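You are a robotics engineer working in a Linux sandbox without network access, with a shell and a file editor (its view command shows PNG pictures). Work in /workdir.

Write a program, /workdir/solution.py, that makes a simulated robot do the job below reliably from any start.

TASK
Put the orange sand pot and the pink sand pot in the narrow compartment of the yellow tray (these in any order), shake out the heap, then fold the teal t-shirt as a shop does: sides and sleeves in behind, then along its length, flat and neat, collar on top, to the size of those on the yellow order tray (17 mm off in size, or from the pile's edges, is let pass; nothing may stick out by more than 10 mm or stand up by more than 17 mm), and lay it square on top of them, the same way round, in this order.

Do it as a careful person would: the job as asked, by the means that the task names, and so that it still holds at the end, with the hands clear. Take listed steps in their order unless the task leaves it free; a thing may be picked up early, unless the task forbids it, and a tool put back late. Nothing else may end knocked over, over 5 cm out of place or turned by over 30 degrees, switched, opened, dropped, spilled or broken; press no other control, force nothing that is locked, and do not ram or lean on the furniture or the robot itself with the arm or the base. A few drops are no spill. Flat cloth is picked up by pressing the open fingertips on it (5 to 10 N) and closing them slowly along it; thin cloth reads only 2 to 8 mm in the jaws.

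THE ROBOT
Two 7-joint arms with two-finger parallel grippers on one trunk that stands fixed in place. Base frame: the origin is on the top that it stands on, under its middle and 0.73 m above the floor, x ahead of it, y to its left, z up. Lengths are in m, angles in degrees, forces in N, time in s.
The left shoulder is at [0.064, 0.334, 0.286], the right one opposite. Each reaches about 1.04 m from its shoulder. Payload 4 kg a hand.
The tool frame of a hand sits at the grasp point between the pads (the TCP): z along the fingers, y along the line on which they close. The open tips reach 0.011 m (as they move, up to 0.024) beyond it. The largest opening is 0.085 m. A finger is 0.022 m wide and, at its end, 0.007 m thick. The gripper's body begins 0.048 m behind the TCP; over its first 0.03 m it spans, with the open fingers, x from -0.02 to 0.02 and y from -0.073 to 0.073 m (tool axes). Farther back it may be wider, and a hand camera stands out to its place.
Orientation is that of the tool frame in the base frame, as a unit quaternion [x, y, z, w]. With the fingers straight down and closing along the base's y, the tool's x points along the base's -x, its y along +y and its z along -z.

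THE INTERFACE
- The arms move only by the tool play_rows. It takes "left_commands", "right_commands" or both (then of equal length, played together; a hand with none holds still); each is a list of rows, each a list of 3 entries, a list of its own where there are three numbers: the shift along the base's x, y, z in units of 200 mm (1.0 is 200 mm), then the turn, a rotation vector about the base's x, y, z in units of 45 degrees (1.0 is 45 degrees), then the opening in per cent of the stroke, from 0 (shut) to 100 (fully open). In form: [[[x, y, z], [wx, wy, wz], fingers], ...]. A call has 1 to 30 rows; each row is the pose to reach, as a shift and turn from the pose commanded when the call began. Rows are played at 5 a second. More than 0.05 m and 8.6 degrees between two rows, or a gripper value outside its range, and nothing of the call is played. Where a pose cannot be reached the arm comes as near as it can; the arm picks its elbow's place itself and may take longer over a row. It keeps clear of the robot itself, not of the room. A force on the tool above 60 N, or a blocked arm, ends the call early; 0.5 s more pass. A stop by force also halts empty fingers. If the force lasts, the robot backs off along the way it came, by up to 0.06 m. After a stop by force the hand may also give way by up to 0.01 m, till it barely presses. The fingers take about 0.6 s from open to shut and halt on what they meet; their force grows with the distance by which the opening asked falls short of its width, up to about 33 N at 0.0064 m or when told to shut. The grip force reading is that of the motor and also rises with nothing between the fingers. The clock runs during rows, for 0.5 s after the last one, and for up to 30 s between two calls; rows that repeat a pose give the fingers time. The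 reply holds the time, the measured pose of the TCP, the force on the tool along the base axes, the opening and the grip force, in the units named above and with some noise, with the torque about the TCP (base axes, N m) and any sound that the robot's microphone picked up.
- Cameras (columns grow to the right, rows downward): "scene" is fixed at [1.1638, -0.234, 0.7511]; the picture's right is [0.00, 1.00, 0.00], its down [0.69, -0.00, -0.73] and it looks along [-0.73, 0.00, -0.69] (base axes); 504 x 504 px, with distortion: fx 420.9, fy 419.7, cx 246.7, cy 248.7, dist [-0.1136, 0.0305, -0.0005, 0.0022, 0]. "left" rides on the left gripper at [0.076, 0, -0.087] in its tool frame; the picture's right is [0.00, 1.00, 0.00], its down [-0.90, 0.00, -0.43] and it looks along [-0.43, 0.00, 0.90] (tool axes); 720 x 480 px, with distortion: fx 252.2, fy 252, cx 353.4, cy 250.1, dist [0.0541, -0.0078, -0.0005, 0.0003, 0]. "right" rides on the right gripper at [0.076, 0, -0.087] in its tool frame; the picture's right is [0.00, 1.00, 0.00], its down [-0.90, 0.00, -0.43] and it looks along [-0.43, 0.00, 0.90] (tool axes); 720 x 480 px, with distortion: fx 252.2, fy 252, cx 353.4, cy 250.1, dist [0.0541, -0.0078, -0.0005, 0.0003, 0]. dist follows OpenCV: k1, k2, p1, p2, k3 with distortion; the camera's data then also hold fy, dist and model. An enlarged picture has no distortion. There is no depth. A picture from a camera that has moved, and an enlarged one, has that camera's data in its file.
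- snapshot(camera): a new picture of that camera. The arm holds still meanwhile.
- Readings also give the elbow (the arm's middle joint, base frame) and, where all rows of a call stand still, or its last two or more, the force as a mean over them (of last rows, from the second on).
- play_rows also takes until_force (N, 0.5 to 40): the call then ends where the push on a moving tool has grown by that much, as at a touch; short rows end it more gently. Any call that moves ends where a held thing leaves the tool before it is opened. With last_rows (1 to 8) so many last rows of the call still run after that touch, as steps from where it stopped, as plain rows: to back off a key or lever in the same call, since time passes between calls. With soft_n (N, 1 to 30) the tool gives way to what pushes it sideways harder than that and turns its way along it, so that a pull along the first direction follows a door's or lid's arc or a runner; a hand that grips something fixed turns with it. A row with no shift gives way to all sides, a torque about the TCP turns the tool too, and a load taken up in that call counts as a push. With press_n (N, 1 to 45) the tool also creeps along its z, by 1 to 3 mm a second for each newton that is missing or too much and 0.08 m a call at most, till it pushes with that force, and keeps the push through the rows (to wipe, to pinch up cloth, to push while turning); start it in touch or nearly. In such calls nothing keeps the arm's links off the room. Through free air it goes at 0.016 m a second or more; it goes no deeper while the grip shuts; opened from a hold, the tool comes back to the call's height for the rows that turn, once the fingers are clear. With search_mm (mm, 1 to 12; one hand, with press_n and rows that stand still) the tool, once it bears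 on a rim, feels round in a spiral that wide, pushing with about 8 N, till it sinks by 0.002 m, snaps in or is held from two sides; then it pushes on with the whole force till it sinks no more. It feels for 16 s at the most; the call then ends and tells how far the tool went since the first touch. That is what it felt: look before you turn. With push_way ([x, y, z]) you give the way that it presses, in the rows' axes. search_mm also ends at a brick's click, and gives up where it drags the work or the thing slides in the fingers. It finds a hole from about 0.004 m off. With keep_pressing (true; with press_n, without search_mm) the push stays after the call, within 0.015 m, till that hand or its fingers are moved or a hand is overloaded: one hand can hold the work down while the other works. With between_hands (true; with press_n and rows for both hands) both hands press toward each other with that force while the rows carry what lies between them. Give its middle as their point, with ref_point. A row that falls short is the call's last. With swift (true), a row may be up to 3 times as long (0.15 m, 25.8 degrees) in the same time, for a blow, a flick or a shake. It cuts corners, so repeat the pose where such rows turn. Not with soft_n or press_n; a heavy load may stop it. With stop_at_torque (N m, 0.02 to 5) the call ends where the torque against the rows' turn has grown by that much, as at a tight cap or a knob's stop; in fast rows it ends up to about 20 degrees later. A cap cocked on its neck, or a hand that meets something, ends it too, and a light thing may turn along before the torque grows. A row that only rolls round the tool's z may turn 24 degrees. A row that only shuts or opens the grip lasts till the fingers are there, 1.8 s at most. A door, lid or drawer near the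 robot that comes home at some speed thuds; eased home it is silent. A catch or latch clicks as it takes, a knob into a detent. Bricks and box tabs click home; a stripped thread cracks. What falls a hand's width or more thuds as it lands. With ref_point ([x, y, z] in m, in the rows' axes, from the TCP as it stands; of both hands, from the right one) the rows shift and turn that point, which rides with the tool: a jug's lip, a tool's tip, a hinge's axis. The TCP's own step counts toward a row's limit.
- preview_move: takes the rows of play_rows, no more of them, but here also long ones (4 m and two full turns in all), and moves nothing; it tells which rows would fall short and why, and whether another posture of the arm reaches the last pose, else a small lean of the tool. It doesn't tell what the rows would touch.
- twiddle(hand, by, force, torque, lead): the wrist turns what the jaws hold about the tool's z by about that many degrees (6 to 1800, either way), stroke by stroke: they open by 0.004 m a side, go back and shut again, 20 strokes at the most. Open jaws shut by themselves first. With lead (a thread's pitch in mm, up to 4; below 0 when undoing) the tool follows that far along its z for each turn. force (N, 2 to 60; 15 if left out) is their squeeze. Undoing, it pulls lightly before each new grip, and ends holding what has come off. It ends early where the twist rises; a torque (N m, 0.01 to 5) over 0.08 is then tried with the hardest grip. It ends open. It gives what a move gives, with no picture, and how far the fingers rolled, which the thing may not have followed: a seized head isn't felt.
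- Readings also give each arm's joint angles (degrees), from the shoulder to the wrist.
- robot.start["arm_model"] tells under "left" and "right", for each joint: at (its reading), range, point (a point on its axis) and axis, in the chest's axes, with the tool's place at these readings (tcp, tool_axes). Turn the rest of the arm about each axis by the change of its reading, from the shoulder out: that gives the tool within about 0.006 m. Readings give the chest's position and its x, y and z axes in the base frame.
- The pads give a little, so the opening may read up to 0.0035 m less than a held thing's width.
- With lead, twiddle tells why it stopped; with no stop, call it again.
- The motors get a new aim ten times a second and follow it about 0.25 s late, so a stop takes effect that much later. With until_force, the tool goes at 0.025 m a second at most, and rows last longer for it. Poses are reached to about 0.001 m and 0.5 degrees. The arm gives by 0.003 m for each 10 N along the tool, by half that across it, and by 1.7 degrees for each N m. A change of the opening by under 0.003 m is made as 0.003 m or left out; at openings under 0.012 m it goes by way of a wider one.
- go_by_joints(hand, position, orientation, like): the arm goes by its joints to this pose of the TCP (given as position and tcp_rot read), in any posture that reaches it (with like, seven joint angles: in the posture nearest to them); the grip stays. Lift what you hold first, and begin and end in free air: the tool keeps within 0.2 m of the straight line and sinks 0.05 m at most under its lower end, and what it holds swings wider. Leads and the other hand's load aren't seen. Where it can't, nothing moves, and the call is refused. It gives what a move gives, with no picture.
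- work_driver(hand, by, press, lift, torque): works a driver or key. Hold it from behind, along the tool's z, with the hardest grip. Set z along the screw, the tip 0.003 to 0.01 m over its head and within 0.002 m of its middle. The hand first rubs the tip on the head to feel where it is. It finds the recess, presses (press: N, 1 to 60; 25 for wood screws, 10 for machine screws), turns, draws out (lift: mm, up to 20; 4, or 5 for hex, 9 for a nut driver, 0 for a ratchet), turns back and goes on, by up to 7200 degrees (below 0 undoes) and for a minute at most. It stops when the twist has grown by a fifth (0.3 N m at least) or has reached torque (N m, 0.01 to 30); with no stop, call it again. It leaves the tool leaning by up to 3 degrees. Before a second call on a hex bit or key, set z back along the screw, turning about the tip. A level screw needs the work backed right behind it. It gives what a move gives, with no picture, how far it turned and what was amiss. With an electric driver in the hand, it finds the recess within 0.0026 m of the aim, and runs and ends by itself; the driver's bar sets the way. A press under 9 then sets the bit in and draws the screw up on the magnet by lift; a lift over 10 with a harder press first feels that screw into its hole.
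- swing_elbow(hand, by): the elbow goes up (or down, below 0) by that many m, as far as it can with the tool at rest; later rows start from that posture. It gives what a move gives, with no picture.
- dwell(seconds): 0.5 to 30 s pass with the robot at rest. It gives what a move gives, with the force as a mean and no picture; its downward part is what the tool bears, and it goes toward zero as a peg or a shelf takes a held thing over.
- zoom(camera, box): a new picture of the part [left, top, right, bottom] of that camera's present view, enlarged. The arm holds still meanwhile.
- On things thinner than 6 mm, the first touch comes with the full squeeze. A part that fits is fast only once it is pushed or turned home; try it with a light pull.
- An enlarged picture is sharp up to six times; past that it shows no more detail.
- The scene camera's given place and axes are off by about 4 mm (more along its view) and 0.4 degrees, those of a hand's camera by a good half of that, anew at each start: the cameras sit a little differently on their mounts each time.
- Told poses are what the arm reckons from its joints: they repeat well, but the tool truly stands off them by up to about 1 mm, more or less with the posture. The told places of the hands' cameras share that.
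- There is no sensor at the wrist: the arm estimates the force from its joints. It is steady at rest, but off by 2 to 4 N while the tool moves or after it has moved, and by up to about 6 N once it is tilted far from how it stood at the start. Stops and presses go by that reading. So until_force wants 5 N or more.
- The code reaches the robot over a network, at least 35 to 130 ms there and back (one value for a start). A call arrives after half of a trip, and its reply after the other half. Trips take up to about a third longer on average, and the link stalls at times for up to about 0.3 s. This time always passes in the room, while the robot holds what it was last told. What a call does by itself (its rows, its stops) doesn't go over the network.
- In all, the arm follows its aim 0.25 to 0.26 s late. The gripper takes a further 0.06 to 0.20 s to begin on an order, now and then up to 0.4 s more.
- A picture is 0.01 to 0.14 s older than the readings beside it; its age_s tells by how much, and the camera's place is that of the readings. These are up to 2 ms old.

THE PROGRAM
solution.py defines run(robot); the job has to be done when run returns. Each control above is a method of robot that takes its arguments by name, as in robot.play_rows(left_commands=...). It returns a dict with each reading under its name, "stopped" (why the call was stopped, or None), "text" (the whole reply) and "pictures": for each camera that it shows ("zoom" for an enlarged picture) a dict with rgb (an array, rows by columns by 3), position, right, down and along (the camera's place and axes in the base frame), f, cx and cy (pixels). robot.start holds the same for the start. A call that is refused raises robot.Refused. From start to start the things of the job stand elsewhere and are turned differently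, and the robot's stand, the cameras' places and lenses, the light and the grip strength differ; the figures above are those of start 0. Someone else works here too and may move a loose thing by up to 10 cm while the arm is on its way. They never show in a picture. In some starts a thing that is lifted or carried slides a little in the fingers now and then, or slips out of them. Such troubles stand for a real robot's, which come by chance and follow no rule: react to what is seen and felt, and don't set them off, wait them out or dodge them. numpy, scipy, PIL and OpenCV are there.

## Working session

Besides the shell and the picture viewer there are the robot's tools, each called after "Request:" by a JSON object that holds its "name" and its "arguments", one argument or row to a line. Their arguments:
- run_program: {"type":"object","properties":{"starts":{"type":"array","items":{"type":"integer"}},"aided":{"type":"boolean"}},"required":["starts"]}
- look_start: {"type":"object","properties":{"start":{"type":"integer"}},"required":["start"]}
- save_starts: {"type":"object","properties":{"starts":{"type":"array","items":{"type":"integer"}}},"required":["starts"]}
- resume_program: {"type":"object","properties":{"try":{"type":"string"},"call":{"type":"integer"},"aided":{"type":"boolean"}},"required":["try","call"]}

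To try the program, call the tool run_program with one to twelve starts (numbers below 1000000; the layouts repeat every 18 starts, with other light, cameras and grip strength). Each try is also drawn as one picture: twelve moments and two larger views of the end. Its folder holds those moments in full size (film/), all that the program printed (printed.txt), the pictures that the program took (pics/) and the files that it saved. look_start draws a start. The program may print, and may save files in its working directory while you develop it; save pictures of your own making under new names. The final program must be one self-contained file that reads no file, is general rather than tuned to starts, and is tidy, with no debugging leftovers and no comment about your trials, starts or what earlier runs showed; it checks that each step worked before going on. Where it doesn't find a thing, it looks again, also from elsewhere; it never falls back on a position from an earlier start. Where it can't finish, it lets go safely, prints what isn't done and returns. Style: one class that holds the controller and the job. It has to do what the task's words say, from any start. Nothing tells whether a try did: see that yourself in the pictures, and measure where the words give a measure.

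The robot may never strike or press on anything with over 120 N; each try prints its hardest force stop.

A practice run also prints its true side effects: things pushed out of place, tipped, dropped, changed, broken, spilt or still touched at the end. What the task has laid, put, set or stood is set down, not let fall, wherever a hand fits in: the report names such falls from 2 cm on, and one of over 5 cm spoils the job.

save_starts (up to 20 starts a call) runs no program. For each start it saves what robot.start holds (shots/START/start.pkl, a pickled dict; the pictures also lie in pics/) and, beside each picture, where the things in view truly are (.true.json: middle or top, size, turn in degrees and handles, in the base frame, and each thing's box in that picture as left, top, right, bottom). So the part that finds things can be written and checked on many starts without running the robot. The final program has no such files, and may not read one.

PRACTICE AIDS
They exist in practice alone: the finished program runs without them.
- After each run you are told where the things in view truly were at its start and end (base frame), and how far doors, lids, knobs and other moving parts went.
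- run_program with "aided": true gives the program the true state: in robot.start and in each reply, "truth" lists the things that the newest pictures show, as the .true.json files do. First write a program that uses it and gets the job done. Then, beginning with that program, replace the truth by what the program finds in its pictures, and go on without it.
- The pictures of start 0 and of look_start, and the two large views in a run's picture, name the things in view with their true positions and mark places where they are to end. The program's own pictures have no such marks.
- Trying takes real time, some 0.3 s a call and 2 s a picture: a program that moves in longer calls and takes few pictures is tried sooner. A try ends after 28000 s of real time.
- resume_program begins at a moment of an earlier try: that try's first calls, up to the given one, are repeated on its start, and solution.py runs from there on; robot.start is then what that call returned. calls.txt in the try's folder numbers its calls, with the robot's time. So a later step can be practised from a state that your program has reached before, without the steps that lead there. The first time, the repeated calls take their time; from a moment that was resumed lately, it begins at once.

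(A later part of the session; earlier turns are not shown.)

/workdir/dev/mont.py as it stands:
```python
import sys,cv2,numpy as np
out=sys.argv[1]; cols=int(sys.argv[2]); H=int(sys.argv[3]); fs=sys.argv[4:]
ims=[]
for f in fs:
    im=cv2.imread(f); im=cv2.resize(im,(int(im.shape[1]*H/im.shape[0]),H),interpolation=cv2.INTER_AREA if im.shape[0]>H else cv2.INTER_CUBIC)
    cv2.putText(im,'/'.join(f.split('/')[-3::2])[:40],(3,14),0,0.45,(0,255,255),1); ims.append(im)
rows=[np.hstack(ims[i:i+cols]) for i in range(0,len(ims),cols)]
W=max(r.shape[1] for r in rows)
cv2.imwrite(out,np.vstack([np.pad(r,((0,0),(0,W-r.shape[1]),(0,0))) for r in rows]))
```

View /workdir/tmp/a.png

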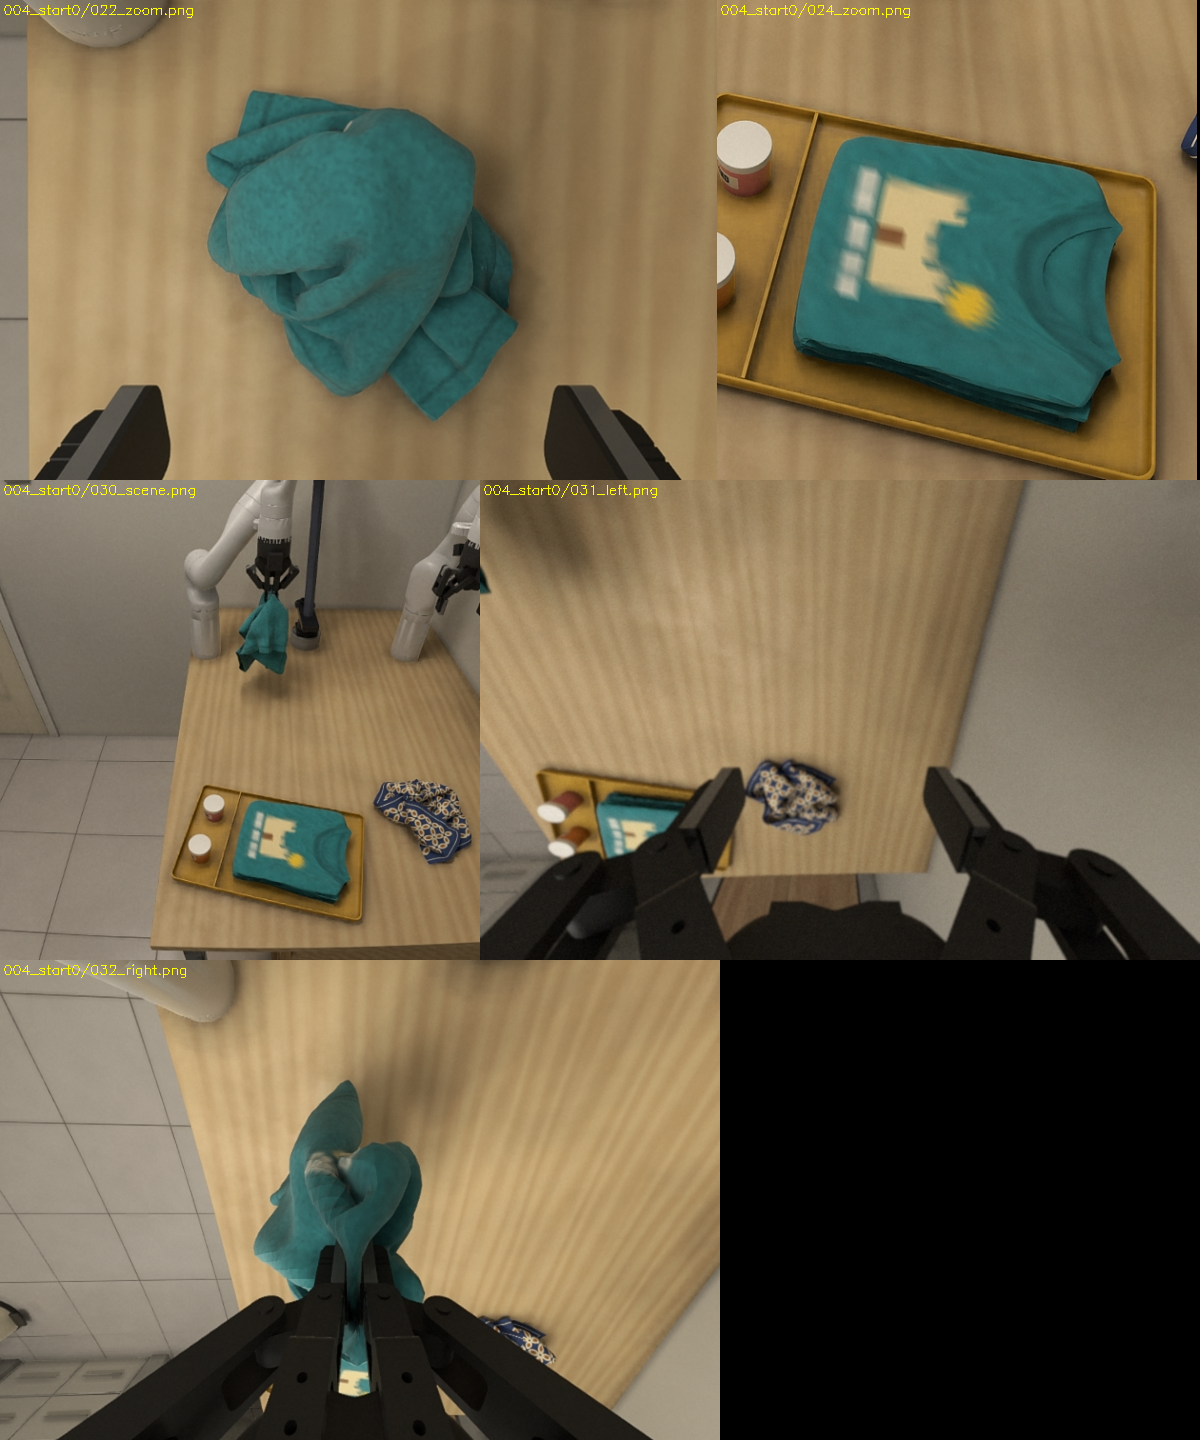

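```bash
cd /workdir/dev && cat > base.py <<'EOF'
import time
import numpy as np
import cv2
from scipy.spatial.transform import Rotation as Rot

SH = {'left': np.array([0.064, 0.334, 0.286]), 'right': np.array([0.064, -0.334, 0.286])}
DOWN = Rot.from_quat([0, 1, 0, 0])

def orient(yaw, lean):
    return Rot.from_rotvec(np.radians([lean[1], -lean[0], 0])) * Rot.from_euler('z', yaw, degrees=True) * DOWN

def margins(h, p, lean):
    z = orient(0, lean).apply([0, 0, 1])
    w = p - 0.3095 * z - SH[h]
    d = np.linalg.norm(w)
    if not 0.15 < d < 0.733: return d, 180
    u = w / d
    up = np.array([0, 0, 1.0]) - u * u[2]; up /= np.linalg.norm(up)
    a = (0.421 ** 2 - 0.314 ** 2 + d * d) / (2 * d)
    f = w - (a * u + np.sqrt(0.421 ** 2 - a * a) * up)
    return d, np.degrees(np.arccos(f @ z / 0.314))

def auto_lean(h, p):
    v = (p - SH[h])[:2]; v = v / np.linalg.norm(v)
    for t in sorted(np.arange(-40, 100, 1.0), key=abs):
        d, q6 = margins(h, p, v * t)
        if 0.27 < d < 0.705 and q6 < 103: return v * t
    return v * 45

class Base:
    """pose = [x, y, z, yaw, lean_x, lean_y, grip]"""
    def __init__(s, robot):
        s.robot = robot
        s.last = robot.start
        s.grip = {h: (0 if robot.start[h + '_finger_gap'] < 0.02 else min(100, robot.start[h + '_finger_gap'] / 0.085 * 100)) for h in SH}
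        s.t0 = time.time()
        s.truth = robot.start.get('truth')
    def pos(s, h): return np.array(s.last[h + '_position'], float)
    def rot(s, h): return Rot.from_quat(s.last[h + '_tcp_rot'])
    def gap(s, h): return s.last[h + '_finger_gap']
    def force(s, h): return np.array(s.last[h + '_wrist_force'], float)
    def pose(s, h):
        z = s.rot(h).apply([0, 0, 1])
        t = np.degrees(np.arccos(np.clip(-z[2], -1, 1)))
        lean = z[:2] / (np.linalg.norm(z[:2]) + 1e-9) * t
        yaw = np.degrees((orient(0, lean).inv() * s.rot(h)).as_rotvec()[2]) * -1
        yaw = (yaw + 25) % 360 - 25
        return np.r_[s.pos(h), yaw, lean, s.grip[h]]
    def log(s, *a): print(f'[{s.last["t"]:.1f} {time.time()-s.t0:.0f}s]', *a, flush=True)
    def state(s, tag='', hands=('left', 'right')):
        for h in hands:
            s.log(tag, h, np.round(s.pose(h), 4).tolist(), 'gap', s.gap(h), 'gf', s.last[h + '_grasp_force'], 'F', s.force(h), 'q', s.last[h + '_joint angles'])
    def play(s, tracks, **kw):
        n = max(len(t) for t in tracks.values())
        for i in range(0, n, 30):
            args = {}
            for h, t in tracks.items():
                if i == 0: p0, r0 = s.pos(h), s.rot(h)
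                else: p0, r0 = t[i - 1][:3], orient(t[i - 1][3], t[i - 1][4:6])
                rows = []; prev = np.zeros(3)
                for q in t[i:i + 30]:
                    rv = (orient(q[3], q[4:6]) * r0.inv()).as_rotvec()
                    a = np.linalg.norm(rv)
                    if a > 1e-6:
                        alt = rv - rv / a * 2 * np.pi
                        if np.linalg.norm(alt - prev) < np.linalg.norm(rv - prev): rv = alt
                    prev = rv
                    rows.append([((q[:3] - p0) / 0.2).tolist(), (np.degrees(rv) / 45).tolist(), float(np.clip(q[6], 0, 100))])
                args[h + '_commands'] = rows
                s.grip[h] = rows[-1][2]
            s.last = s.robot.play_rows(**args, **kw)
            if s.last['stopped']:
                if 'until_force' not in kw: s.log('STOPPED', s.last['stopped'])
                break
        return s.last
    def path(s, legs, step=0.045, turn=8.0, hold=0, **kw):
        """legs: list of dict hand -> dict(p, yaw, lean, g); lean None is chosen by reach when p is given"""
        hands = sorted({h for l in legs for h in l if h in SH})
        cur = {h: s.pose(h) for h in hands}
        tr = {h: [] for h in hands}
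        if kw.get('swift'): step, turn = 0.14, 24
        for l in legs:
            to = {}
            for h in hands:
                v = l.get(h, {}); q = cur[h].copy()
                if 'p' in v:
                    q[:3] = v['p']; q[4:6] = auto_lean(h, q[:3])
                if 'd' in v: q[:3] += v['d']
                if 'lean' in v: q[4:6] = v['lean']
                if 'yaw' in v: q[3] = v['yaw']
                if 'g' in v: q[6] = v['g']
                to[h] = q
            st = l.get('step', step)
            n = max([1, l.get('n', 1)] + [int(np.ceil(max(np.linalg.norm((to[h] - cur[h])[:3]) / st, np.linalg.norm((to[h] - cur[h])[3:6]) / turn))) for h in hands])
            while True:
                seg = {h: [cur[h] + k / n * (to[h] - cur[h]) for k in range(n + 1)] for h in hands}
                if all(np.degrees((orient(b[3], b[4:6]) * orient(a[3], a[4:6]).inv()).magnitude()) < turn + 0.2 for t in seg.values() for a, b in zip(t, t[1:])): break
                n += 1
            for h in hands: tr[h] += seg[h][1:]
            cur = to
        for h in hands: tr[h] += [tr[h][-1]] * hold
        return s.play(tr, **kw)
    def snap(s, cam):
        r = s.robot.snapshot(camera=cam)
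        s.truth = r.get('truth')
        return r['pictures'][cam]
    def thing(s, name):
        for x in s.truth:
            if x['name'] == name: return x
    def shirt(s, tag='', cam='scene'):
        s.snap(cam)
        t = s.thing('teal t-shirt')
        s.log(tag, t and {k: t[k] for k in ('own_corners', 'neck', 'lies_open', 'top_z')})
        return t
    def pots_true(s):
        T = {t['name']: t for t in s.robot.start['truth']}
        N = T['narrow compartment of the yellow tray']
        yaw = N['yaw']; a = np.radians(yaw); u = np.array([np.cos(a), np.sin(a), 0])
        for name, k in (('orange sand pot', 0.6), ('pink sand pot', -1.2)):
            c = np.array(T[name]['centre'])
            first = {'right': dict(p=c + [0, 0, 0.1], yaw=yaw + 90, g=80)}
            if k > 0: first['left'] = dict(p=[0.42, 0.2, 0.3], yaw=90)
            s.path([first, {'right': dict(p=[c[0], c[1], 0.034])}])
            s.path([{'right': dict(g=40)}])
            t = np.array(N['top']) + u * 0.05 * k
            s.path([{'right': dict(d=[0, 0, 0.05])}, {'right': dict(p=t + [0, 0, 0.085])}, {'right': dict(p=t + [0, 0, 0.034])}])
            s.path([{'right': dict(g=75)}, {'right': dict(d=[0, 0, 0.08])}])
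    def pinch(s, spots, g=45, press=7, n=6):
        """spots: hand -> (xyz, yaw)"""
        s.path([{h: dict(p=[p[0], p[1], p[2] + 0.09], yaw=y, g=g) for h, (p, y) in spots.items()},
                {h: dict(p=[p[0], p[1], p[2] + 0.028]) for h, (p, y) in spots.items()}])
        s.state('above', spots)
        s.path([{h: {} for h in spots}], hold=3, press_n=press)
        s.state('pressed', spots)
        s.path([dict({h: dict(g=0) for h in spots}, n=n)], hold=2, press_n=press)
        s.state('pinched', spots)
EOF
cat > e3.py <<'EOF'
def yaw_for(v):
    """yaw at which the jaws close along v"""
    y = np.degrees(np.arctan2(v[1], v[0])) - 90
    return (y - 45) % 180 + 45

def run(robot):
    s = Base(robot)
    ox = s.thing('orange sand pot')['centre'][0]
    s.pots_true()
    s.path([{'right': dict(p=[0.45, -0.4, 0.3], yaw=90)}])
    t = s.shirt('heap')
    C = np.array(t['own_corners']); c = np.array(t['centre'])
    if ox > 0.505:
        k = 2 + np.argmax(C[2:, 0])
        v = c - C[k]; v[2] = 0; v /= np.linalg.norm(v)
        s.pinch({'left': (C[k] + v * 0.022, yaw_for(v))})
    else:
        s.path([{'left': dict(p=[c[0], c[1], 0.16], g=80)}, {'left': dict(p=[c[0], c[1], 0.08])}])
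        s.path([{'left': dict(g=0), 'n': 4}], hold=2)
    s.path([{'left': dict(p=[0.33, -0.15, 0.3])}, {'left': dict(p=[0.36, -0.2, 0.62])}])
    s.state('up')
    t = s.shirt('up')
    s.path([{'left': dict(d=[0, 0, -0.1])}, {'left': dict(d=[0, 0, 0.1])}] * 3, hold=2, swift=True)
    s.state('shaken')
    t = s.shirt('shaken')
    L = s.pos('left')[2] - np.array(t['own_corners'])[:, 2].min()
    s.path([{'left': dict(p=[0.38, -0.25, L - 0.02])}, {'left': dict(p=[0.38, L - 0.25, 0.06])}])
    s.state('laid')
    t = s.shirt('laid')
    s.log('done')
EOF
cat base.py e3.py > ../solution.py; python3 -c "
from base import *
for h,p in [('left',[0.36,-0.2,0.62]),('left',[0.33,-0.15,0.3]),('left',[.38,.3,.06]),('right',[.84,-.02,.04]),('right',[0.15,-0.15,0.03]),('left',[0.35,0.17,0.55])]:
    l=auto_lean(h,np.array(p)); print(h,p,l,margins(h,np.array(p),l), orient(0,l).apply([0,0,1]))
class R: pass
r=R(); r.start={'left_finger_gap':0.085,'right_finger_gap':0.085,'left_position':[0,0,0],'left_tcp_rot':orient(200,[20,-30]).as_quat()}
print(Base(r).pose('left'))
"
```

```text
left [0.36, -0.2, 0.62] [ 19.39233302 -34.984817  ] (np.float64(0.7039642296162547), np.float64(84.79160404646866)) [ 0.31162878 -0.56219517 -0.76604444]
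left [0.33, -0.15, 0.3] [ 0. -0.] (np.float64(0.6400501933442407), np.float64(85.7996079970971)) [ 0.  0. -1.]
left [0.38, 0.3, 0.06] [ 0. -0.] (np.float64(0.3286095707674991), np.float64(22.893774922397025)) [ 0.  0. -1.]
right [0.84, -0.02, 0.04] [24.10164575  9.75247006] (np.float64(0.7021830072397243), np.float64(46.64119860366732)) [ 0.40636408  0.16443083 -0.89879405]
right [0.15, -0.15, 0.03] [ -5.08109357 -10.87117694] (np.float64(0.27150737537427505), np.float64(20.25568905247803)) [-0.0880349  -0.18835373 -0.9781476 ]
left [0.35, 0.17, 0.55] [13.01243287 -7.46167479] (np.float64(0.6157982889904405), np.float64(102.0959215462291)) [ 0.22452436 -0.12874824 -0.96592583]
[  0.           0.           0.         200.          19.99999997
 -29.99999995 100.        ]
```

Request:
{"name": "run_program", "arguments": {
  "starts": [0,1,2,3],
  "aided": true
}}

```text
start 0: the program ran to its end; ended at 44 s after 19 calls; force stops 0; side effects: party tee is still touched; picture: runs/005_start0/film.png
truly, at the start (base frame, m): orange sand pot middle [0.52, -0.274, 0.022], turned -11.0 degrees; narrow compartment of the yellow tray top [0.73, -0.289, 0.004], turned -13.0 degrees; pink sand pot middle [0.506, -0.153, 0.022], turned -1.0 degrees; teal t-shirt middle [0.235, -0.159, 0.032], its own corners (two of the hem, then the upper outer ends) [[0.239, -0.238, 0.001], [0.23, -0.166, 0.001], [0.333, -0.11, 0.001], [0.158, -0.214, 0.001]], the middle of its top edge [0.257, -0.075, 0.005], 20% lying open
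truly, at the end (base frame, m): orange sand pot middle [0.759, -0.295, 0.026], turned -11.0 degrees; narrow compartment of the yellow tray top [0.73, -0.289, 0.004], turned -13.0 degrees; pink sand pot middle [0.673, -0.275, 0.026], turned -1.0 degrees; teal t-shirt middle [0.371, 0.011, 0.015], its own corners (two of the hem, then the upper outer ends) [[0.323, -0.195, 0.008], [0.418, -0.036, 0.006], [0.395, 0.231, 0.03], [0.403, -0.138, 0.002]], the middle of its top edge [0.394, 0.031, 0.02], 35% lying open; batik mat middle [0.692, 0.18, 0.024], its own corners [[0.651, 0.261, 0.001], [0.789, 0.179, 0.003], [0.74, 0.238, 0.024], [0.624, 0.122, 0.001]], 22% lying open
[19.0 42s] heap {'own_corners': [[0.239, -0.238, 0.001], [0.23, -0.166, 0.001], [0.333, -0.11, 0.001], [0.158, -0.214, 0.001]], 'neck': [0.257, -0.075, 0.005], 'lies_open': 0.2, 'top_z': 0.111}
[21.8 65s] above left [0.3135, -0.1205, 0.0295, 116.4996, -0.195, 0.1206, 45.0] gap 0.0385 gf 0.2 F [-3.1 -0.6  2.6] q [72.8, 48.0, 20.5, 91.6, -21.9, 44.7, 20.7]
[23.2 107s] pressed left [0.3131, -0.1204, 0.0285, 116.4996, -0.2181, -0.1346, 45.0] gap 0.0385 gf 0.6 F [-2.3  0.2  6.5] q [72.5, 48.0, 20.2, 91.9, -22.1, 44.1, 21.0]
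[30.4 305s] pinched left [0.3129, -0.1222, 0.0294, 116.4996, -0.2645, -0.6452, 0.0] gap 0.0056 gf 4.3 F [-3.4 -1.   6.8] q [72.4, 47.8, 19.9, 92.1, -22.2, 43.6, 21.1]
[34.1 364s] up left [0.3602, -0.1972, 0.6159, 116.7372, 19.6431, -34.0564, 0.0] gap 0.0033 gf 32.5 F [-1.3  1.3  0. ] q [72.8, 21.2, 28.5, 35.8, -16.7, 85.7, 9.1]
[34.1 364s] up right [0.4499, -0.4, 0.2997, 90.1621, -0.0807, -0.2432, 75.0] gap 0.0636 gf 0.0 F [-1.5 -0.5 -0.6] q [19.5, 14.3, 38.2, 94.1, -8.9, 74.9, -69.6]
[34.1 367s] up {'own_corners': [[0.335, -0.192, 0.159], [0.392, -0.244, 0.313], [0.388, -0.197, 0.586], [0.426, -0.194, 0.168]], 'neck': [0.336, -0.271, 0.385], 'lies_open': 0.12, 'top_z': 0.61}
[38.9 433s] shaken left [0.3603, -0.1969, 0.6154, 116.6093, 19.8609, -34.3947, 0.0] gap 0.0033 gf 32.8 F [-2.5 -0.4  0.8] q [73.2, 20.6, 28.3, 37.2, -16.1, 84.5, 9.2]
[38.9 433s] shaken right [0.4499, -0.4, 0.2997, 90.1621, -0.0807, -0.2432, 75.0] gap 0.0636 gf 0.1 F [-1.1 -0.5 -0.8] q [19.5, 14.3, 38.2, 94.1, -8.9, 74.8, -69.6]
[38.9 436s] shaken {'own_corners': [[0.324, -0.205, 0.157], [0.388, -0.241, 0.311], [0.388, -0.197, 0.585], [0.404, -0.186, 0.164]], 'neck': [0.338, -0.276, 0.385], 'lies_open': 0.11, 'top_z': 0.61}
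[43.5 504s] laid left [0.3798, 0.2087, 0.06, 116.6574, -0.0975, 0.0602, 0.0] gap 0.0033 gf 33.3 F [-0.2 -2.   0. ] q [36.9, 30.3, 22.0, 125.5, -23.5, 28.3, 66.6]
[43.5 504s] laid right [0.4499, -0.4, 0.2997, 90.1621, -0.0807, -0.2432, 75.0] gap 0.0636 gf 0.0 F [-1.3 -0.7 -0.7] q [19.5, 14.3, 38.2, 94.1, -8.9, 74.8, -69.6]
[43.5 506s] laid {'own_corners': [[0.324, -0.195, 0.008], [0.418, -0.036, 0.006], [0.395, 0.231, 0.03], [0.403, -0.138, 0.002]], 'neck': [0.394, 0.031, 0.02], 'lies_open': 0.35, 'top_z': 0.056}
[43.5 506s] done

start 1: the program ran to its end; ended at 45 s after 18 calls; force stops 1, the hardest at 60 N; side effects: party tee is still touched; picture: runs/005_start1/film.png
truly, at the start (base frame, m): orange sand pot middle [0.499, -0.229, 0.022], turned -12.0 degrees; narrow compartment of the yellow tray top [0.701, -0.303, 0.004], turned -7.0 degrees; pink sand pot middle [0.51, -0.14, 0.022], turned -14.0 degrees; teal t-shirt middle [0.235, -0.159, 0.032], its own corners (two of the hem, then the upper outer ends) [[0.239, -0.238, 0.001], [0.23, -0.166, 0.001], [0.333, -0.11, 0.001], [0.158, -0.214, 0.001]], the middle of its top edge [0.257, -0.075, 0.005], 20% lying open; batik mat middle [0.692, 0.18, 0.024], its own corners [[0.651, 0.261, 0.001], [0.789, 0.179, 0.003], [0.74, 0.238, 0.024], [0.624, 0.122, 0.001]], 22% lying open; folded teal t-shirt middle [0.723, -0.126, 0.035], turned -6.0 degrees; folded teal t-shirt middle [0.721, -0.128, 0.014], turned -7.0 degrees; yellow order tray middle [0.717, -0.168, 0.008], turned -7.0 degrees
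truly, at the end (base frame, m): orange sand pot middle [0.499, -0.229, 0.022], turned -12.0 degrees; narrow compartment of the yellow tray top [0.701, -0.303, 0.004], turned -7.0 degrees; pink sand pot middle [0.51, -0.14, 0.022], turned -14.0 degrees; teal t-shirt middle [0.365, -0.2, 0.08], its own corners (two of the hem, then the upper outer ends) [[0.407, -0.209, 0.022], [0.369, -0.19, 0.069], [0.403, -0.151, 0.001], [0.395, -0.316, 0.001]], the middle of its top edge [0.369, -0.248, 0.002], 16% lying open; folded teal t-shirt middle [0.723, -0.126, 0.035], turned -6.0 degrees; folded teal t-shirt middle [0.721, -0.128, 0.014], turned -7.0 degrees; yellow order tray middle [0.717, -0.168, 0.008], turned -7.0 degrees; batik mat middle [0.692, 0.18, 0.024], its own corners [[0.651, 0.261, 0.001], [0.789, 0.179, 0.003], [0.74, 0.238, 0.024], [0.624, 0.122, 0.001]], 22% lying open
[11.8 23s] heap {'own_corners': [[0.239, -0.238, 0.001], [0.23, -0.166, 0.001], [0.333, -0.11, 0.001], [0.158, -0.214, 0.001]], 'neck': [0.257, -0.075, 0.005], 'lies_open': 0.2, 'top_z': 0.111}
[35.2 439s] up left [0.3602, -0.2001, 0.6195, 82.326, 19.2136, -34.7669, 0.0] gap 0.0071 gf 13.0 F [ 0.5  0.8 -3.7] q [56.2, 21.9, -9.2, 33.3, 5.0, 85.4, 35.5]
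[35.2 439s] up right [0.4857, -0.2098, 0.221, 76.3531, 0.7146, -0.1671, 75.0] gap 0.064 gf 0.0 F [ 0.1  1.5 -0.2] q [157.1, -77.9, 59.9, 96.4, 73.5, 117.7, 175.6]
[35.2 441s] up {'own_corners': [[0.413, -0.281, 0.474], [0.372, -0.245, 0.509], [0.394, -0.165, 0.345], [0.386, -0.306, 0.383]], 'neck': [0.371, -0.253, 0.381], 'lies_open': 0.11, 'top_z': 0.633}
[40.1 517s] shaken left [0.3606, -0.2003, 0.6197, 82.2342, 19.2543, -35.0404, 0.0] gap 0.0071 gf 13.0 F [ 0.3  0.9 -3.7] q [56.0, 21.6, -9.3, 33.9, 4.8, 84.7, 35.6]
[40.1 517s] shaken right [0.4856, -0.2098, 0.221, 76.3531, 0.7146, -0.1671, 75.0] gap 0.064 gf 0.1 F [ 0.1  1.6 -0.2] q [157.1, -77.9, 59.9, 96.5, 73.5, 117.6, 175.6]
[40.1 519s] shaken {'own_corners': [[0.41, -0.283, 0.473], [0.371, -0.244, 0.509], [0.39, -0.162, 0.346], [0.382, -0.297, 0.381]], 'neck': [0.37, -0.248, 0.381], 'lies_open': 0.11, 'top_z': 0.633}
[45.0 606s] STOPPED stopped in row 14 (right hand): the force on the tool passed its limit at 60 N (the readings are from after the stop) (hand on the other arm); the commanded pose is now the measured one
[45.0 606s] laid left [0.3742, -0.1698, 0.1999, 76.8361, 3.5614, -0.2478, 0.0] gap 0.0071 gf 11.9 F [-0.9 -1.9 -1.3] q [72.8, 42.9, 27.8, 66.4, -16.6, 72.4, 55.9]
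[45.0 606s] laid right [0.4896, -0.156, 0.2083, 70.4352, 5.7235, 1.2339, 75.0] gap 0.064 gf 0.0 F [ 1.6 -1.5  1. ] q [161.2, -75.8, 64.8, 99.2, 76.7, 110.0, 165.3]
[45.0 607s] laid {'own_corners': [[0.411, -0.223, 0.025], [0.374, -0.192, 0.069], [0.403, -0.151, 0.001], [0.395, -0.316, 0.001]], 'neck': [0.369, -0.248, 0.002], 'lies_open': 0.17, 'top_z': 0.215}
[45.0 607s] done

start 2: the program ran to its end; ended at 46 s after 19 calls; force stops 0; side effects: party tee is still touched; picture: runs/005_start2/film.png
truly, at the start (base frame, m): orange sand pot middle [0.507, -0.277, 0.022], turned -36.0 degrees; narrow compartment of the yellow tray top [0.732, -0.273, 0.004], turned -7.0 degrees; pink sand pot middle [0.52, -0.151, 0.022], turned -4.0 degrees; teal t-shirt middle [0.253, -0.165, 0.032], its own corners (two of the hem, then the upper outer ends) [[0.249, -0.086, 0.001], [0.258, -0.158, 0.001], [0.155, -0.214, 0.001], [0.33, -0.11, 0.001]], the middle of its top edge [0.231, -0.249, 0.005], 20% lying open
truly, at the end (base frame, m): orange sand pot middle [0.762, -0.276, 0.026], turned -36.0 degrees; narrow compartment of the yellow tray top [0.732, -0.273, 0.004], turned -7.0 degrees; pink sand pot middle [0.673, -0.264, 0.026], turned -4.0 degrees; teal t-shirt middle [0.368, 0.003, 0.016], its own corners (two of the hem, then the upper outer ends) [[0.334, 0.04, 0.005], [0.313, -0.14, 0.002], [0.455, -0.192, 0.012], [0.378, 0.145, 0.001]], the middle of its top edge [0.41, -0.011, 0.023], 40% lying open; batik mat middle [0.692, 0.181, 0.024], its own corners [[0.651, 0.261, 0.001], [0.789, 0.179, 0.003], [0.74, 0.238, 0.024], [0.624, 0.122, 0.001]], 22% lying open
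[20.4 44s] heap {'own_corners': [[0.249, -0.086, 0.001], [0.258, -0.158, 0.001], [0.155, -0.214, 0.001], [0.33, -0.11, 0.001]], 'neck': [0.231, -0.249, 0.005], 'lies_open': 0.2, 'top_z': 0.111}
[23.3 76s] above left [0.313, -0.1249, 0.0319, 125.5882, -0.2039, 0.1048, 45.0] gap 0.0387 gf 1.1 F [0.5 0.4 7.5] q [64.1, 47.0, 5.6, 90.3, -6.2, 43.1, -1.3]
[24.7 115s] pressed left [0.3131, -0.1247, 0.0319, 125.5882, -0.2563, 0.0029, 45.0] gap 0.0384 gf 0.6 F [ 1.  -0.3  7. ] q [63.9, 47.0, 5.5, 90.5, -6.3, 42.9, -1.2]
[32.9 312s] pinched left [0.3122, -0.1255, 0.0333, 125.4863, 0.0, 0.0, 0.0] gap 0.0077 gf 4.8 F [-0.7 -0.3  7.3] q [64.2, 46.8, 5.6, 90.5, -6.0, 43.0, -1.5]
[36.3 376s] up left [0.3603, -0.1977, 0.6164, 125.7812, 19.1182, -34.473, 0.0] gap 0.0035 gf 36.3 F [ 0.1 -1.7 -2.5] q [62.8, 20.8, 6.6, 35.0, -4.6, 84.8, -4.4]
[36.3 376s] up right [0.4507, -0.4, 0.3005, 89.8379, -0.3244, -0.1616, 75.0] gap 0.0637 gf 0.0 F [ 1.8  0.4 -0.8] q [-6.2, 13.0, 5.1, 92.8, -1.0, 74.5, -78.7]
[36.3 379s] up {'own_corners': [[0.371, -0.177, 0.32], [0.381, -0.258, 0.194], [0.414, -0.196, 0.249], [0.381, -0.205, 0.544]], 'neck': [0.443, -0.269, 0.46], 'lies_open': 0.11, 'top_z': 0.625}
[41.2 452s] shaken left [0.3604, -0.1973, 0.6164, 125.7257, 19.3635, -34.7522, 0.0] gap 0.0035 gf 35.7 F [-0.6 -1.9 -1.9] q [62.5, 20.4, 5.7, 35.9, -4.0, 84.0, -4.6]
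[41.2 452s] shaken right [0.4507, -0.3999, 0.3005, 89.8379, -0.3244, -0.1616, 75.0] gap 0.0637 gf 0.0 F [ 2.   0.3 -0.8] q [-6.2, 13.0, 5.1, 92.8, -1.0, 74.5, -78.7]
[41.2 455s] shaken {'own_corners': [[0.363, -0.167, 0.319], [0.367, -0.259, 0.193], [0.406, -0.191, 0.247], [0.381, -0.203, 0.544]], 'neck': [0.436, -0.267, 0.456], 'lies_open': 0.11, 'top_z': 0.625}
[45.6 525s] laid left [0.3791, 0.1736, 0.0596, 125.4863, -0.0525, -0.1019, 0.0] gap 0.0035 gf 35.9 F [ 0.2 -1.5 -0.5] q [30.4, 30.2, 6.2, 122.8, -7.0, 27.3, 35.7]
[45.6 525s] laid right [0.4507, -0.4, 0.3006, 89.8379, -0.2432, -0.0807, 75.0] gap 0.0637 gf 0.1 F [ 2.   0.4 -1. ] q [-6.2, 13.0, 5.1, 92.8, -1.0, 74.4, -78.7]
[45.6 528s] laid {'own_corners': [[0.334, 0.04, 0.005], [0.313, -0.14, 0.002], [0.455, -0.192, 0.012], [0.378, 0.145, 0.001]], 'neck': [0.41, -0.011, 0.023], 'lies_open': 0.4, 'top_z': 0.053}
[45.6 528s] done

start 3: the program ran to its end; ended at 48 s after 18 calls; force stops 0; side effects: party tee is still touched; picture: runs/005_start3/film.png
truly, at the start (base frame, m): orange sand pot middle [0.491, -0.239, 0.022], turned -24.0 degrees; narrow compartment of the yellow tray top [0.712, -0.307, 0.004], turned -4.0 degrees; pink sand pot middle [0.506, -0.142, 0.022], turned 4.0 degrees; teal t-shirt middle [0.253, -0.165, 0.032], its own corners (two of the hem, then the upper outer ends) [[0.249, -0.086, 0.001], [0.258, -0.158, 0.001], [0.155, -0.214, 0.001], [0.33, -0.11, 0.001]], the middle of its top edge [0.231, -0.249, 0.005], 20% lying open; folded teal t-shirt middle [0.726, -0.13, 0.035], turned -4.0 degrees; folded teal t-shirt middle [0.724, -0.131, 0.014], turned -5.0 degrees; batik mat middle [0.692, 0.18, 0.024], its own corners [[0.651, 0.261, 0.001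], [0.789, 0.179, 0.003], [0.74, 0.238, 0.024], [0.624, 0.122, 0.001]], 22% lying open; yellow order tray middle [0.722, -0.172, 0.008], turned -4.0 degrees
truly, at the end (base frame, m): orange sand pot middle [0.742, -0.308, 0.026], turned -24.0 degrees; narrow compartment of the yellow tray top [0.712, -0.307, 0.004], turned -4.0 degrees; pink sand pot middle [0.653, -0.303, 0.026], turned 4.0 degrees; teal t-shirt middle [0.384, -0.052, 0.02], its own corners (two of the hem, then the upper outer ends) [[0.354, -0.062, 0.016], [0.409, -0.028, 0.018], [0.317, -0.202, 0.003], [0.353, -0.126, 0.001]], the middle of its top edge [0.393, -0.163, 0.003], 23% lying open; batik mat middle [0.692, 0.18, 0.024], its own corners [[0.651, 0.261, 0.001], [0.789, 0.179, 0.003], [0.74, 0.238, 0.024], [0.624, 0.122, 0.001]], 22% lying open; folded teal t-shirt middle [0.726, -0.13, 0.035], turned -4.0 degrees; folded teal t-shirt middle [0.724, -0.131, 0.014], turned -5.0 degrees; yellow order tray middle [0.722, -0.172, 0.008], turned -4.0 degrees
[20.4 45s] heap {'own_corners': [[0.249, -0.086, 0.001], [0.258, -0.158, 0.001], [0.155, -0.214, 0.001], [0.33, -0.11, 0.001]], 'neck': [0.231, -0.249, 0.005], 'lies_open': 0.2, 'top_z': 0.111}
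[39.2 381s] up left [0.3606, -0.2002, 0.6199, 90.0, 19.0998, -34.8096, 0.0] gap 0.0065 gf 19.4 F [ 0.1  1.2 -1.5] q [55.3, 22.0, -11.3, 33.1, 6.2, 85.4, 27.5]
[39.2 381s] up right [0.4513, -0.4005, 0.3002, 89.6758, 0.1612, -0.3246, 75.0] gap 0.0635 gf 0.1 F [ 1.6  1.1 -0.3] q [-3.5, 12.8, 8.5, 93.2, -1.7, 74.0, -78.1]
[39.2 384s] up {'own_corners': [[0.333, -0.186, 0.444], [0.379, -0.218, 0.494], [0.326, -0.277, 0.398], [0.358, -0.149, 0.339]], 'neck': [0.396, -0.251, 0.379], 'lies_open': 0.11, 'top_z': 0.642}
[44.1 463s] shaken left [0.3602, -0.2001, 0.6198, 89.8274, 19.6277, -35.2565, 0.0] gap 0.0065 gf 19.3 F [ 0.6  0.8 -1.6] q [55.3, 21.2, -11.0, 34.8, 6.0, 84.0, 27.6]
[44.1 463s] shaken right [0.4512, -0.4005, 0.3002, 89.6758, 0.0804, -0.2433, 75.0] gap 0.0635 gf 0.0 F [ 1.7  1.  -0.6] q [-3.5, 12.8, 8.5, 93.2, -1.7, 74.0, -78.1]
[44.1 466s] shaken {'own_corners': [[0.335, -0.184, 0.441], [0.379, -0.216, 0.494], [0.325, -0.271, 0.398], [0.365, -0.149, 0.339]], 'neck': [0.399, -0.245, 0.378], 'lies_open': 0.12, 'top_z': 0.642}
[48.2 535s] laid left [0.3796, 0.031, 0.0607, 89.8379, 0.0807, -0.2432, 0.0] gap 0.0065 gf 19.6 F [ 0.  -0.4 -0.2] q [36.7, 37.2, -9.1, 106.9, 9.1, 36.5, 38.9]
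[48.2 535s] laid right [0.4513, -0.4002, 0.3002, 89.6758, 0.0804, -0.2433, 75.0] gap 0.0635 gf 0.0 F [ 1.9  1.1 -0.4] q [-3.5, 12.8, 8.5, 93.2, -1.7, 74.0, -78.1]
[48.2 538s] laid {'own_corners': [[0.354, -0.062, 0.016], [0.409, -0.028, 0.018], [0.317, -0.202, 0.003], [0.353, -0.126, 0.001]], 'neck': [0.393, -0.163, 0.003], 'lies_open': 0.23, 'top_z': 0.079}
[48.2 538s] done
```

```bash
ls -la --time-style=full-iso /workdir/runs /workdir/runs/*/printed.txt /workdir/runs/*/solution.py
```

```text
-rw-r--r-- 1 agent agent 3902 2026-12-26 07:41:58.595029731 +0000 /workdir/runs/003_start0/printed.txt
-rw-r--r-- 1 agent agent 4993 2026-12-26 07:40:36.994998136 +0000 /workdir/runs/003_start0/solution.py
-rw-r--r-- 1 agent agent 2268 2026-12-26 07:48:11.535043362 +0000 /workdir/runs/004_start0/printed.txt
-rw-r--r-- 1 agent agent 4836 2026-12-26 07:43:52.632461625 +0000 /workdir/runs/004_start0/solution.py
-rw-r--r-- 1 agent agent 2275 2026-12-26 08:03:14.227076354 +0000 /workdir/runs/005_start0/printed.txt
-rw-r--r-- 1 agent agent 7910 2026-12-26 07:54:47.151176903 +0000 /workdir/runs/005_start0/solution.py
-rw-r--r-- 1 agent agent 1990 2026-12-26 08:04:55.523080057 +0000 /workdir/runs/005_start1/printed.txt
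-rw-r--r-- 1 agent agent 7910 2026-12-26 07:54:47.035727340 +0000 /workdir/runs/005_start1/solution.py
-rw-r--r-- 1 agent agent 2253 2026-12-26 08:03:36.427077166 +0000 /workdir/runs/005_start2/printed.txt
-rw-r--r-- 1 agent agent 7910 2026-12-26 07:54:46.938211415 +0000 /workdir/runs/005_start2/solution.py
-rw-r--r-- 1 agent agent 1779 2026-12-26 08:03:46.671077540 +0000 /workdir/runs/005_start3/printed.txt
-rw-r--r-- 1 agent agent 7910 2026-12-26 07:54:47.802816184 +0000 /workdir/runs/005_start3/solution.py

/workdir/runs:
total 36
drwxr-xr-x 9 agent agent 4096 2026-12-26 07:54:47.791057844 +0000 .
drwxr-xr-x 8 agent agent 4096 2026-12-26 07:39:45.596096789 +0000 ..
drwxr-xr-x 3 agent agent 4096 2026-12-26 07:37:55.453452015 +0000 002_start2
drwxr-xr-x 4 agent agent 4096 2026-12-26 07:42:10.587030169 +0000 003_start0
drwxr-xr-x 4 agent agent 4096 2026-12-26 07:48:55.751044978 +0000 004_start0
drwxr-xr-x 4 agent agent 4096 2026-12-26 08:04:15.091078579 +0000 005_start0
drwxr-xr-x 4 agent agent 4096 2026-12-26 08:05:32.003081390 +0000 005_start1
drwxr-xr-x 4 agent agent 4096 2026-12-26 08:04:43.135079604 +0000 005_start2
drwxr-xr-x 4 agent agent 4096 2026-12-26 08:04:55.591080059 +0000 005_start3
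```

```bash
cd /workdir; python3 -c "
import pickle
for i in range(18):
    d=pickle.load(open(f'shots/{i}/start.pkl','rb')); print(i,d['left_joint angles'],d['right_joint angles'],d['right_elbow'])
"; paste runs/005_start0/calls.txt runs/005_start3/calls.txt runs/005_start1/calls.txt; cd dev; python3 mont.py ../tmp/a.png 3 504 $(ls ../runs/005_start0/pics/*scene.png | tail -3) $(ls ../runs/005_start2/pics/*scene.png | tail -3)
```

```text
0 [46.2, 32.8, 8.8, 49.4, -4.8, 98.0, 140.5] [32.2, 19.7, 67.4, 88.8, -18.2, 83.6, -143.9] [0.1899, -0.2588, 0.6799]
1 [26.4, 38.5, -13.7, 52.1, 8.5, 90.1, 142.9] [108.9, -40.6, 72.1, 101.7, 38.3, 92.4, 139.8] [0.1571, -0.5823, 0.6089]
2 [33.7, 30.4, -12.5, 56.0, 6.3, 94.1, 135.8] [-0.3, 3.9, 27.4, 97.4, -1.8, 79.2, -152.0] [0.092, -0.336, 0.705]
3 [27.8, 42.5, -18.4, 49.7, 12.3, 89.3, 138.3] [0.7, 12.0, 34.2, 88.6, -6.8, 81.4, -146.2] [0.1511, -0.335, 0.6969]
4 [32.0, 27.4, -10.2, 59.1, 4.7, 93.9, 139.2] [107.7, -36.5, 73.2, 97.7, 34.8, 93.6, 144.2] [0.144, -0.561, 0.6281]
5 [32.4, 28.0, -10.6, 58.2, 5.0, 94.2, 138.8] [11.4, 25.5, 48.2, 83.2, -18.9, 79.7, -142.6] [0.2428, -0.3011, 0.6631]
6 [44.3, 31.9, 5.8, 50.9, -3.1, 97.3, 140.2] [21.1, 7.7, 49.2, 95.3, -5.9, 79.8, -151.0] [0.1191, -0.315, 0.7021]
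7 [35.1, 31.5, -12.1, 52.4, 6.3, 96.6, 135.3] [-17.9, 26.0, 23.8, 81.7, -10.6, 74.5, -137.7] [0.2362, -0.3931, 0.663]
8 [39.4, 45.4, 3.6, 40.0, -2.6, 94.6, 142.9] [11.1, 25.9, 50.5, 77.7, -19.8, 85.3, -141.9] [0.2472, -0.301, 0.662]
9 [19.2, 31.4, -37.1, 60.2, 18.4, 93.6, 129.2] [1.8, 12.2, 35.7, 85.0, -7.1, 85.1, -146.1] [0.1529, -0.334, 0.6961]
10 [45.1, 34.9, 3.3, 45.7, -1.9, 99.4, 137.2] [-1.2, 25.6, 38.4, 85.0, -16.1, 75.0, -139.0] [0.245, -0.3409, 0.6638]
11 [33.4, 30.2, -12.7, 56.9, 6.4, 93.4, 136.0] [6.0, 4.0, 26.6, 91.8, -1.8, 84.6, -159.3] [0.0922, -0.3331, 0.705]
12 [40.1, 31.4, -2.1, 52.1, 1.1, 96.6, 138.3] [-19.4, 25.4, 23.0, 81.9, -10.0, 74.8, -137.0] [0.23, -0.396, 0.665]
13 [31.1, 26.0, -9.5, 61.2, 4.1, 93.1, 140.7] [-1.1, 3.5, 27.2, 91.2, -1.7, 85.6, -151.6] [0.0888, -0.3369, 0.706]
14 [43.8, 30.5, 6.9, 53.3, -3.5, 96.2, 141.7] [22.8, 14.1, 56.0, 93.1, -11.8, 79.1, -145.4] [0.1631, -0.296, 0.6931]
15 [29.4, 27.6, -14.9, 60.6, 6.9, 92.5, 137.7] [-0.6, 15.6, 36.0, 88.3, -9.2, 79.2, -142.7] [0.1769, -0.338, 0.6901]
16 [39.8, 35.9, -10.9, 44.6, 6.5, 99.9, 132.4] [46.7, 23.2, 88.5, 98.2, -23.4, 81.9, -134.8] [0.1859, -0.2129, 0.67]
17 [24.7, 39.2, -18.0, 52.5, 11.2, 89.7, 141.1] [20.5, 20.7, 57.8, 79.0, -17.4, 89.5, -144.3] [0.2071, -0.284, 0.6769]
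1 3.4 s play_rows	1 3.4 s play_rows	1 3.0 s play_rows
2 4.5 s play_rows	2 5.3 s play_rows	2 4.1 s play_rows
3 7.2 s play_rows	3 7.9 s play_rows	3 5.0 s play_rows
4 8.8 s play_rows	4 9.5 s play_rows	4 6.2 s play_rows
5 11.3 s play_rows	5 11.9 s play_rows	5 7.6 s play_rows
6 13.1 s play_rows	6 14.0 s play_rows	6 8.8 s play_rows
7 15.5 s play_rows	7 16.3 s play_rows	7 9.7 s play_rows
8 16.9 s play_rows	8 17.7 s play_rows	8 11.1 s play_rows
9 19.0 s play_rows	9 20.4 s play_rows	9 11.8 s play_rows
10 19.0 s snapshot	10 20.5 s snapshot	10 11.9 s snapshot
11 21.8 s play_rows	11 23.5 s play_rows	11 15.3 s play_rows
12 23.2 s play_rows	12 35.8 s play_rows	12 31.9 s play_rows
13 30.4 s play_rows	13 39.2 s play_rows	13 35.2 s play_rows
14 34.1 s play_rows	14 39.3 s snapshot	14 35.3 s snapshot
15 34.2 s snapshot	15 44.1 s play_rows	15 40.1 s play_rows
16 38.9 s play_rows	16 44.1 s snapshot	16 40.2 s snapshot
17 38.9 s snapshot	17 48.2 s play_rows	17 45.0 s play_rows
18 43.5 s play_rows	18 48.2 s snapshot	18 45.0 s snapshot
19 43.6 s snapshot		
```

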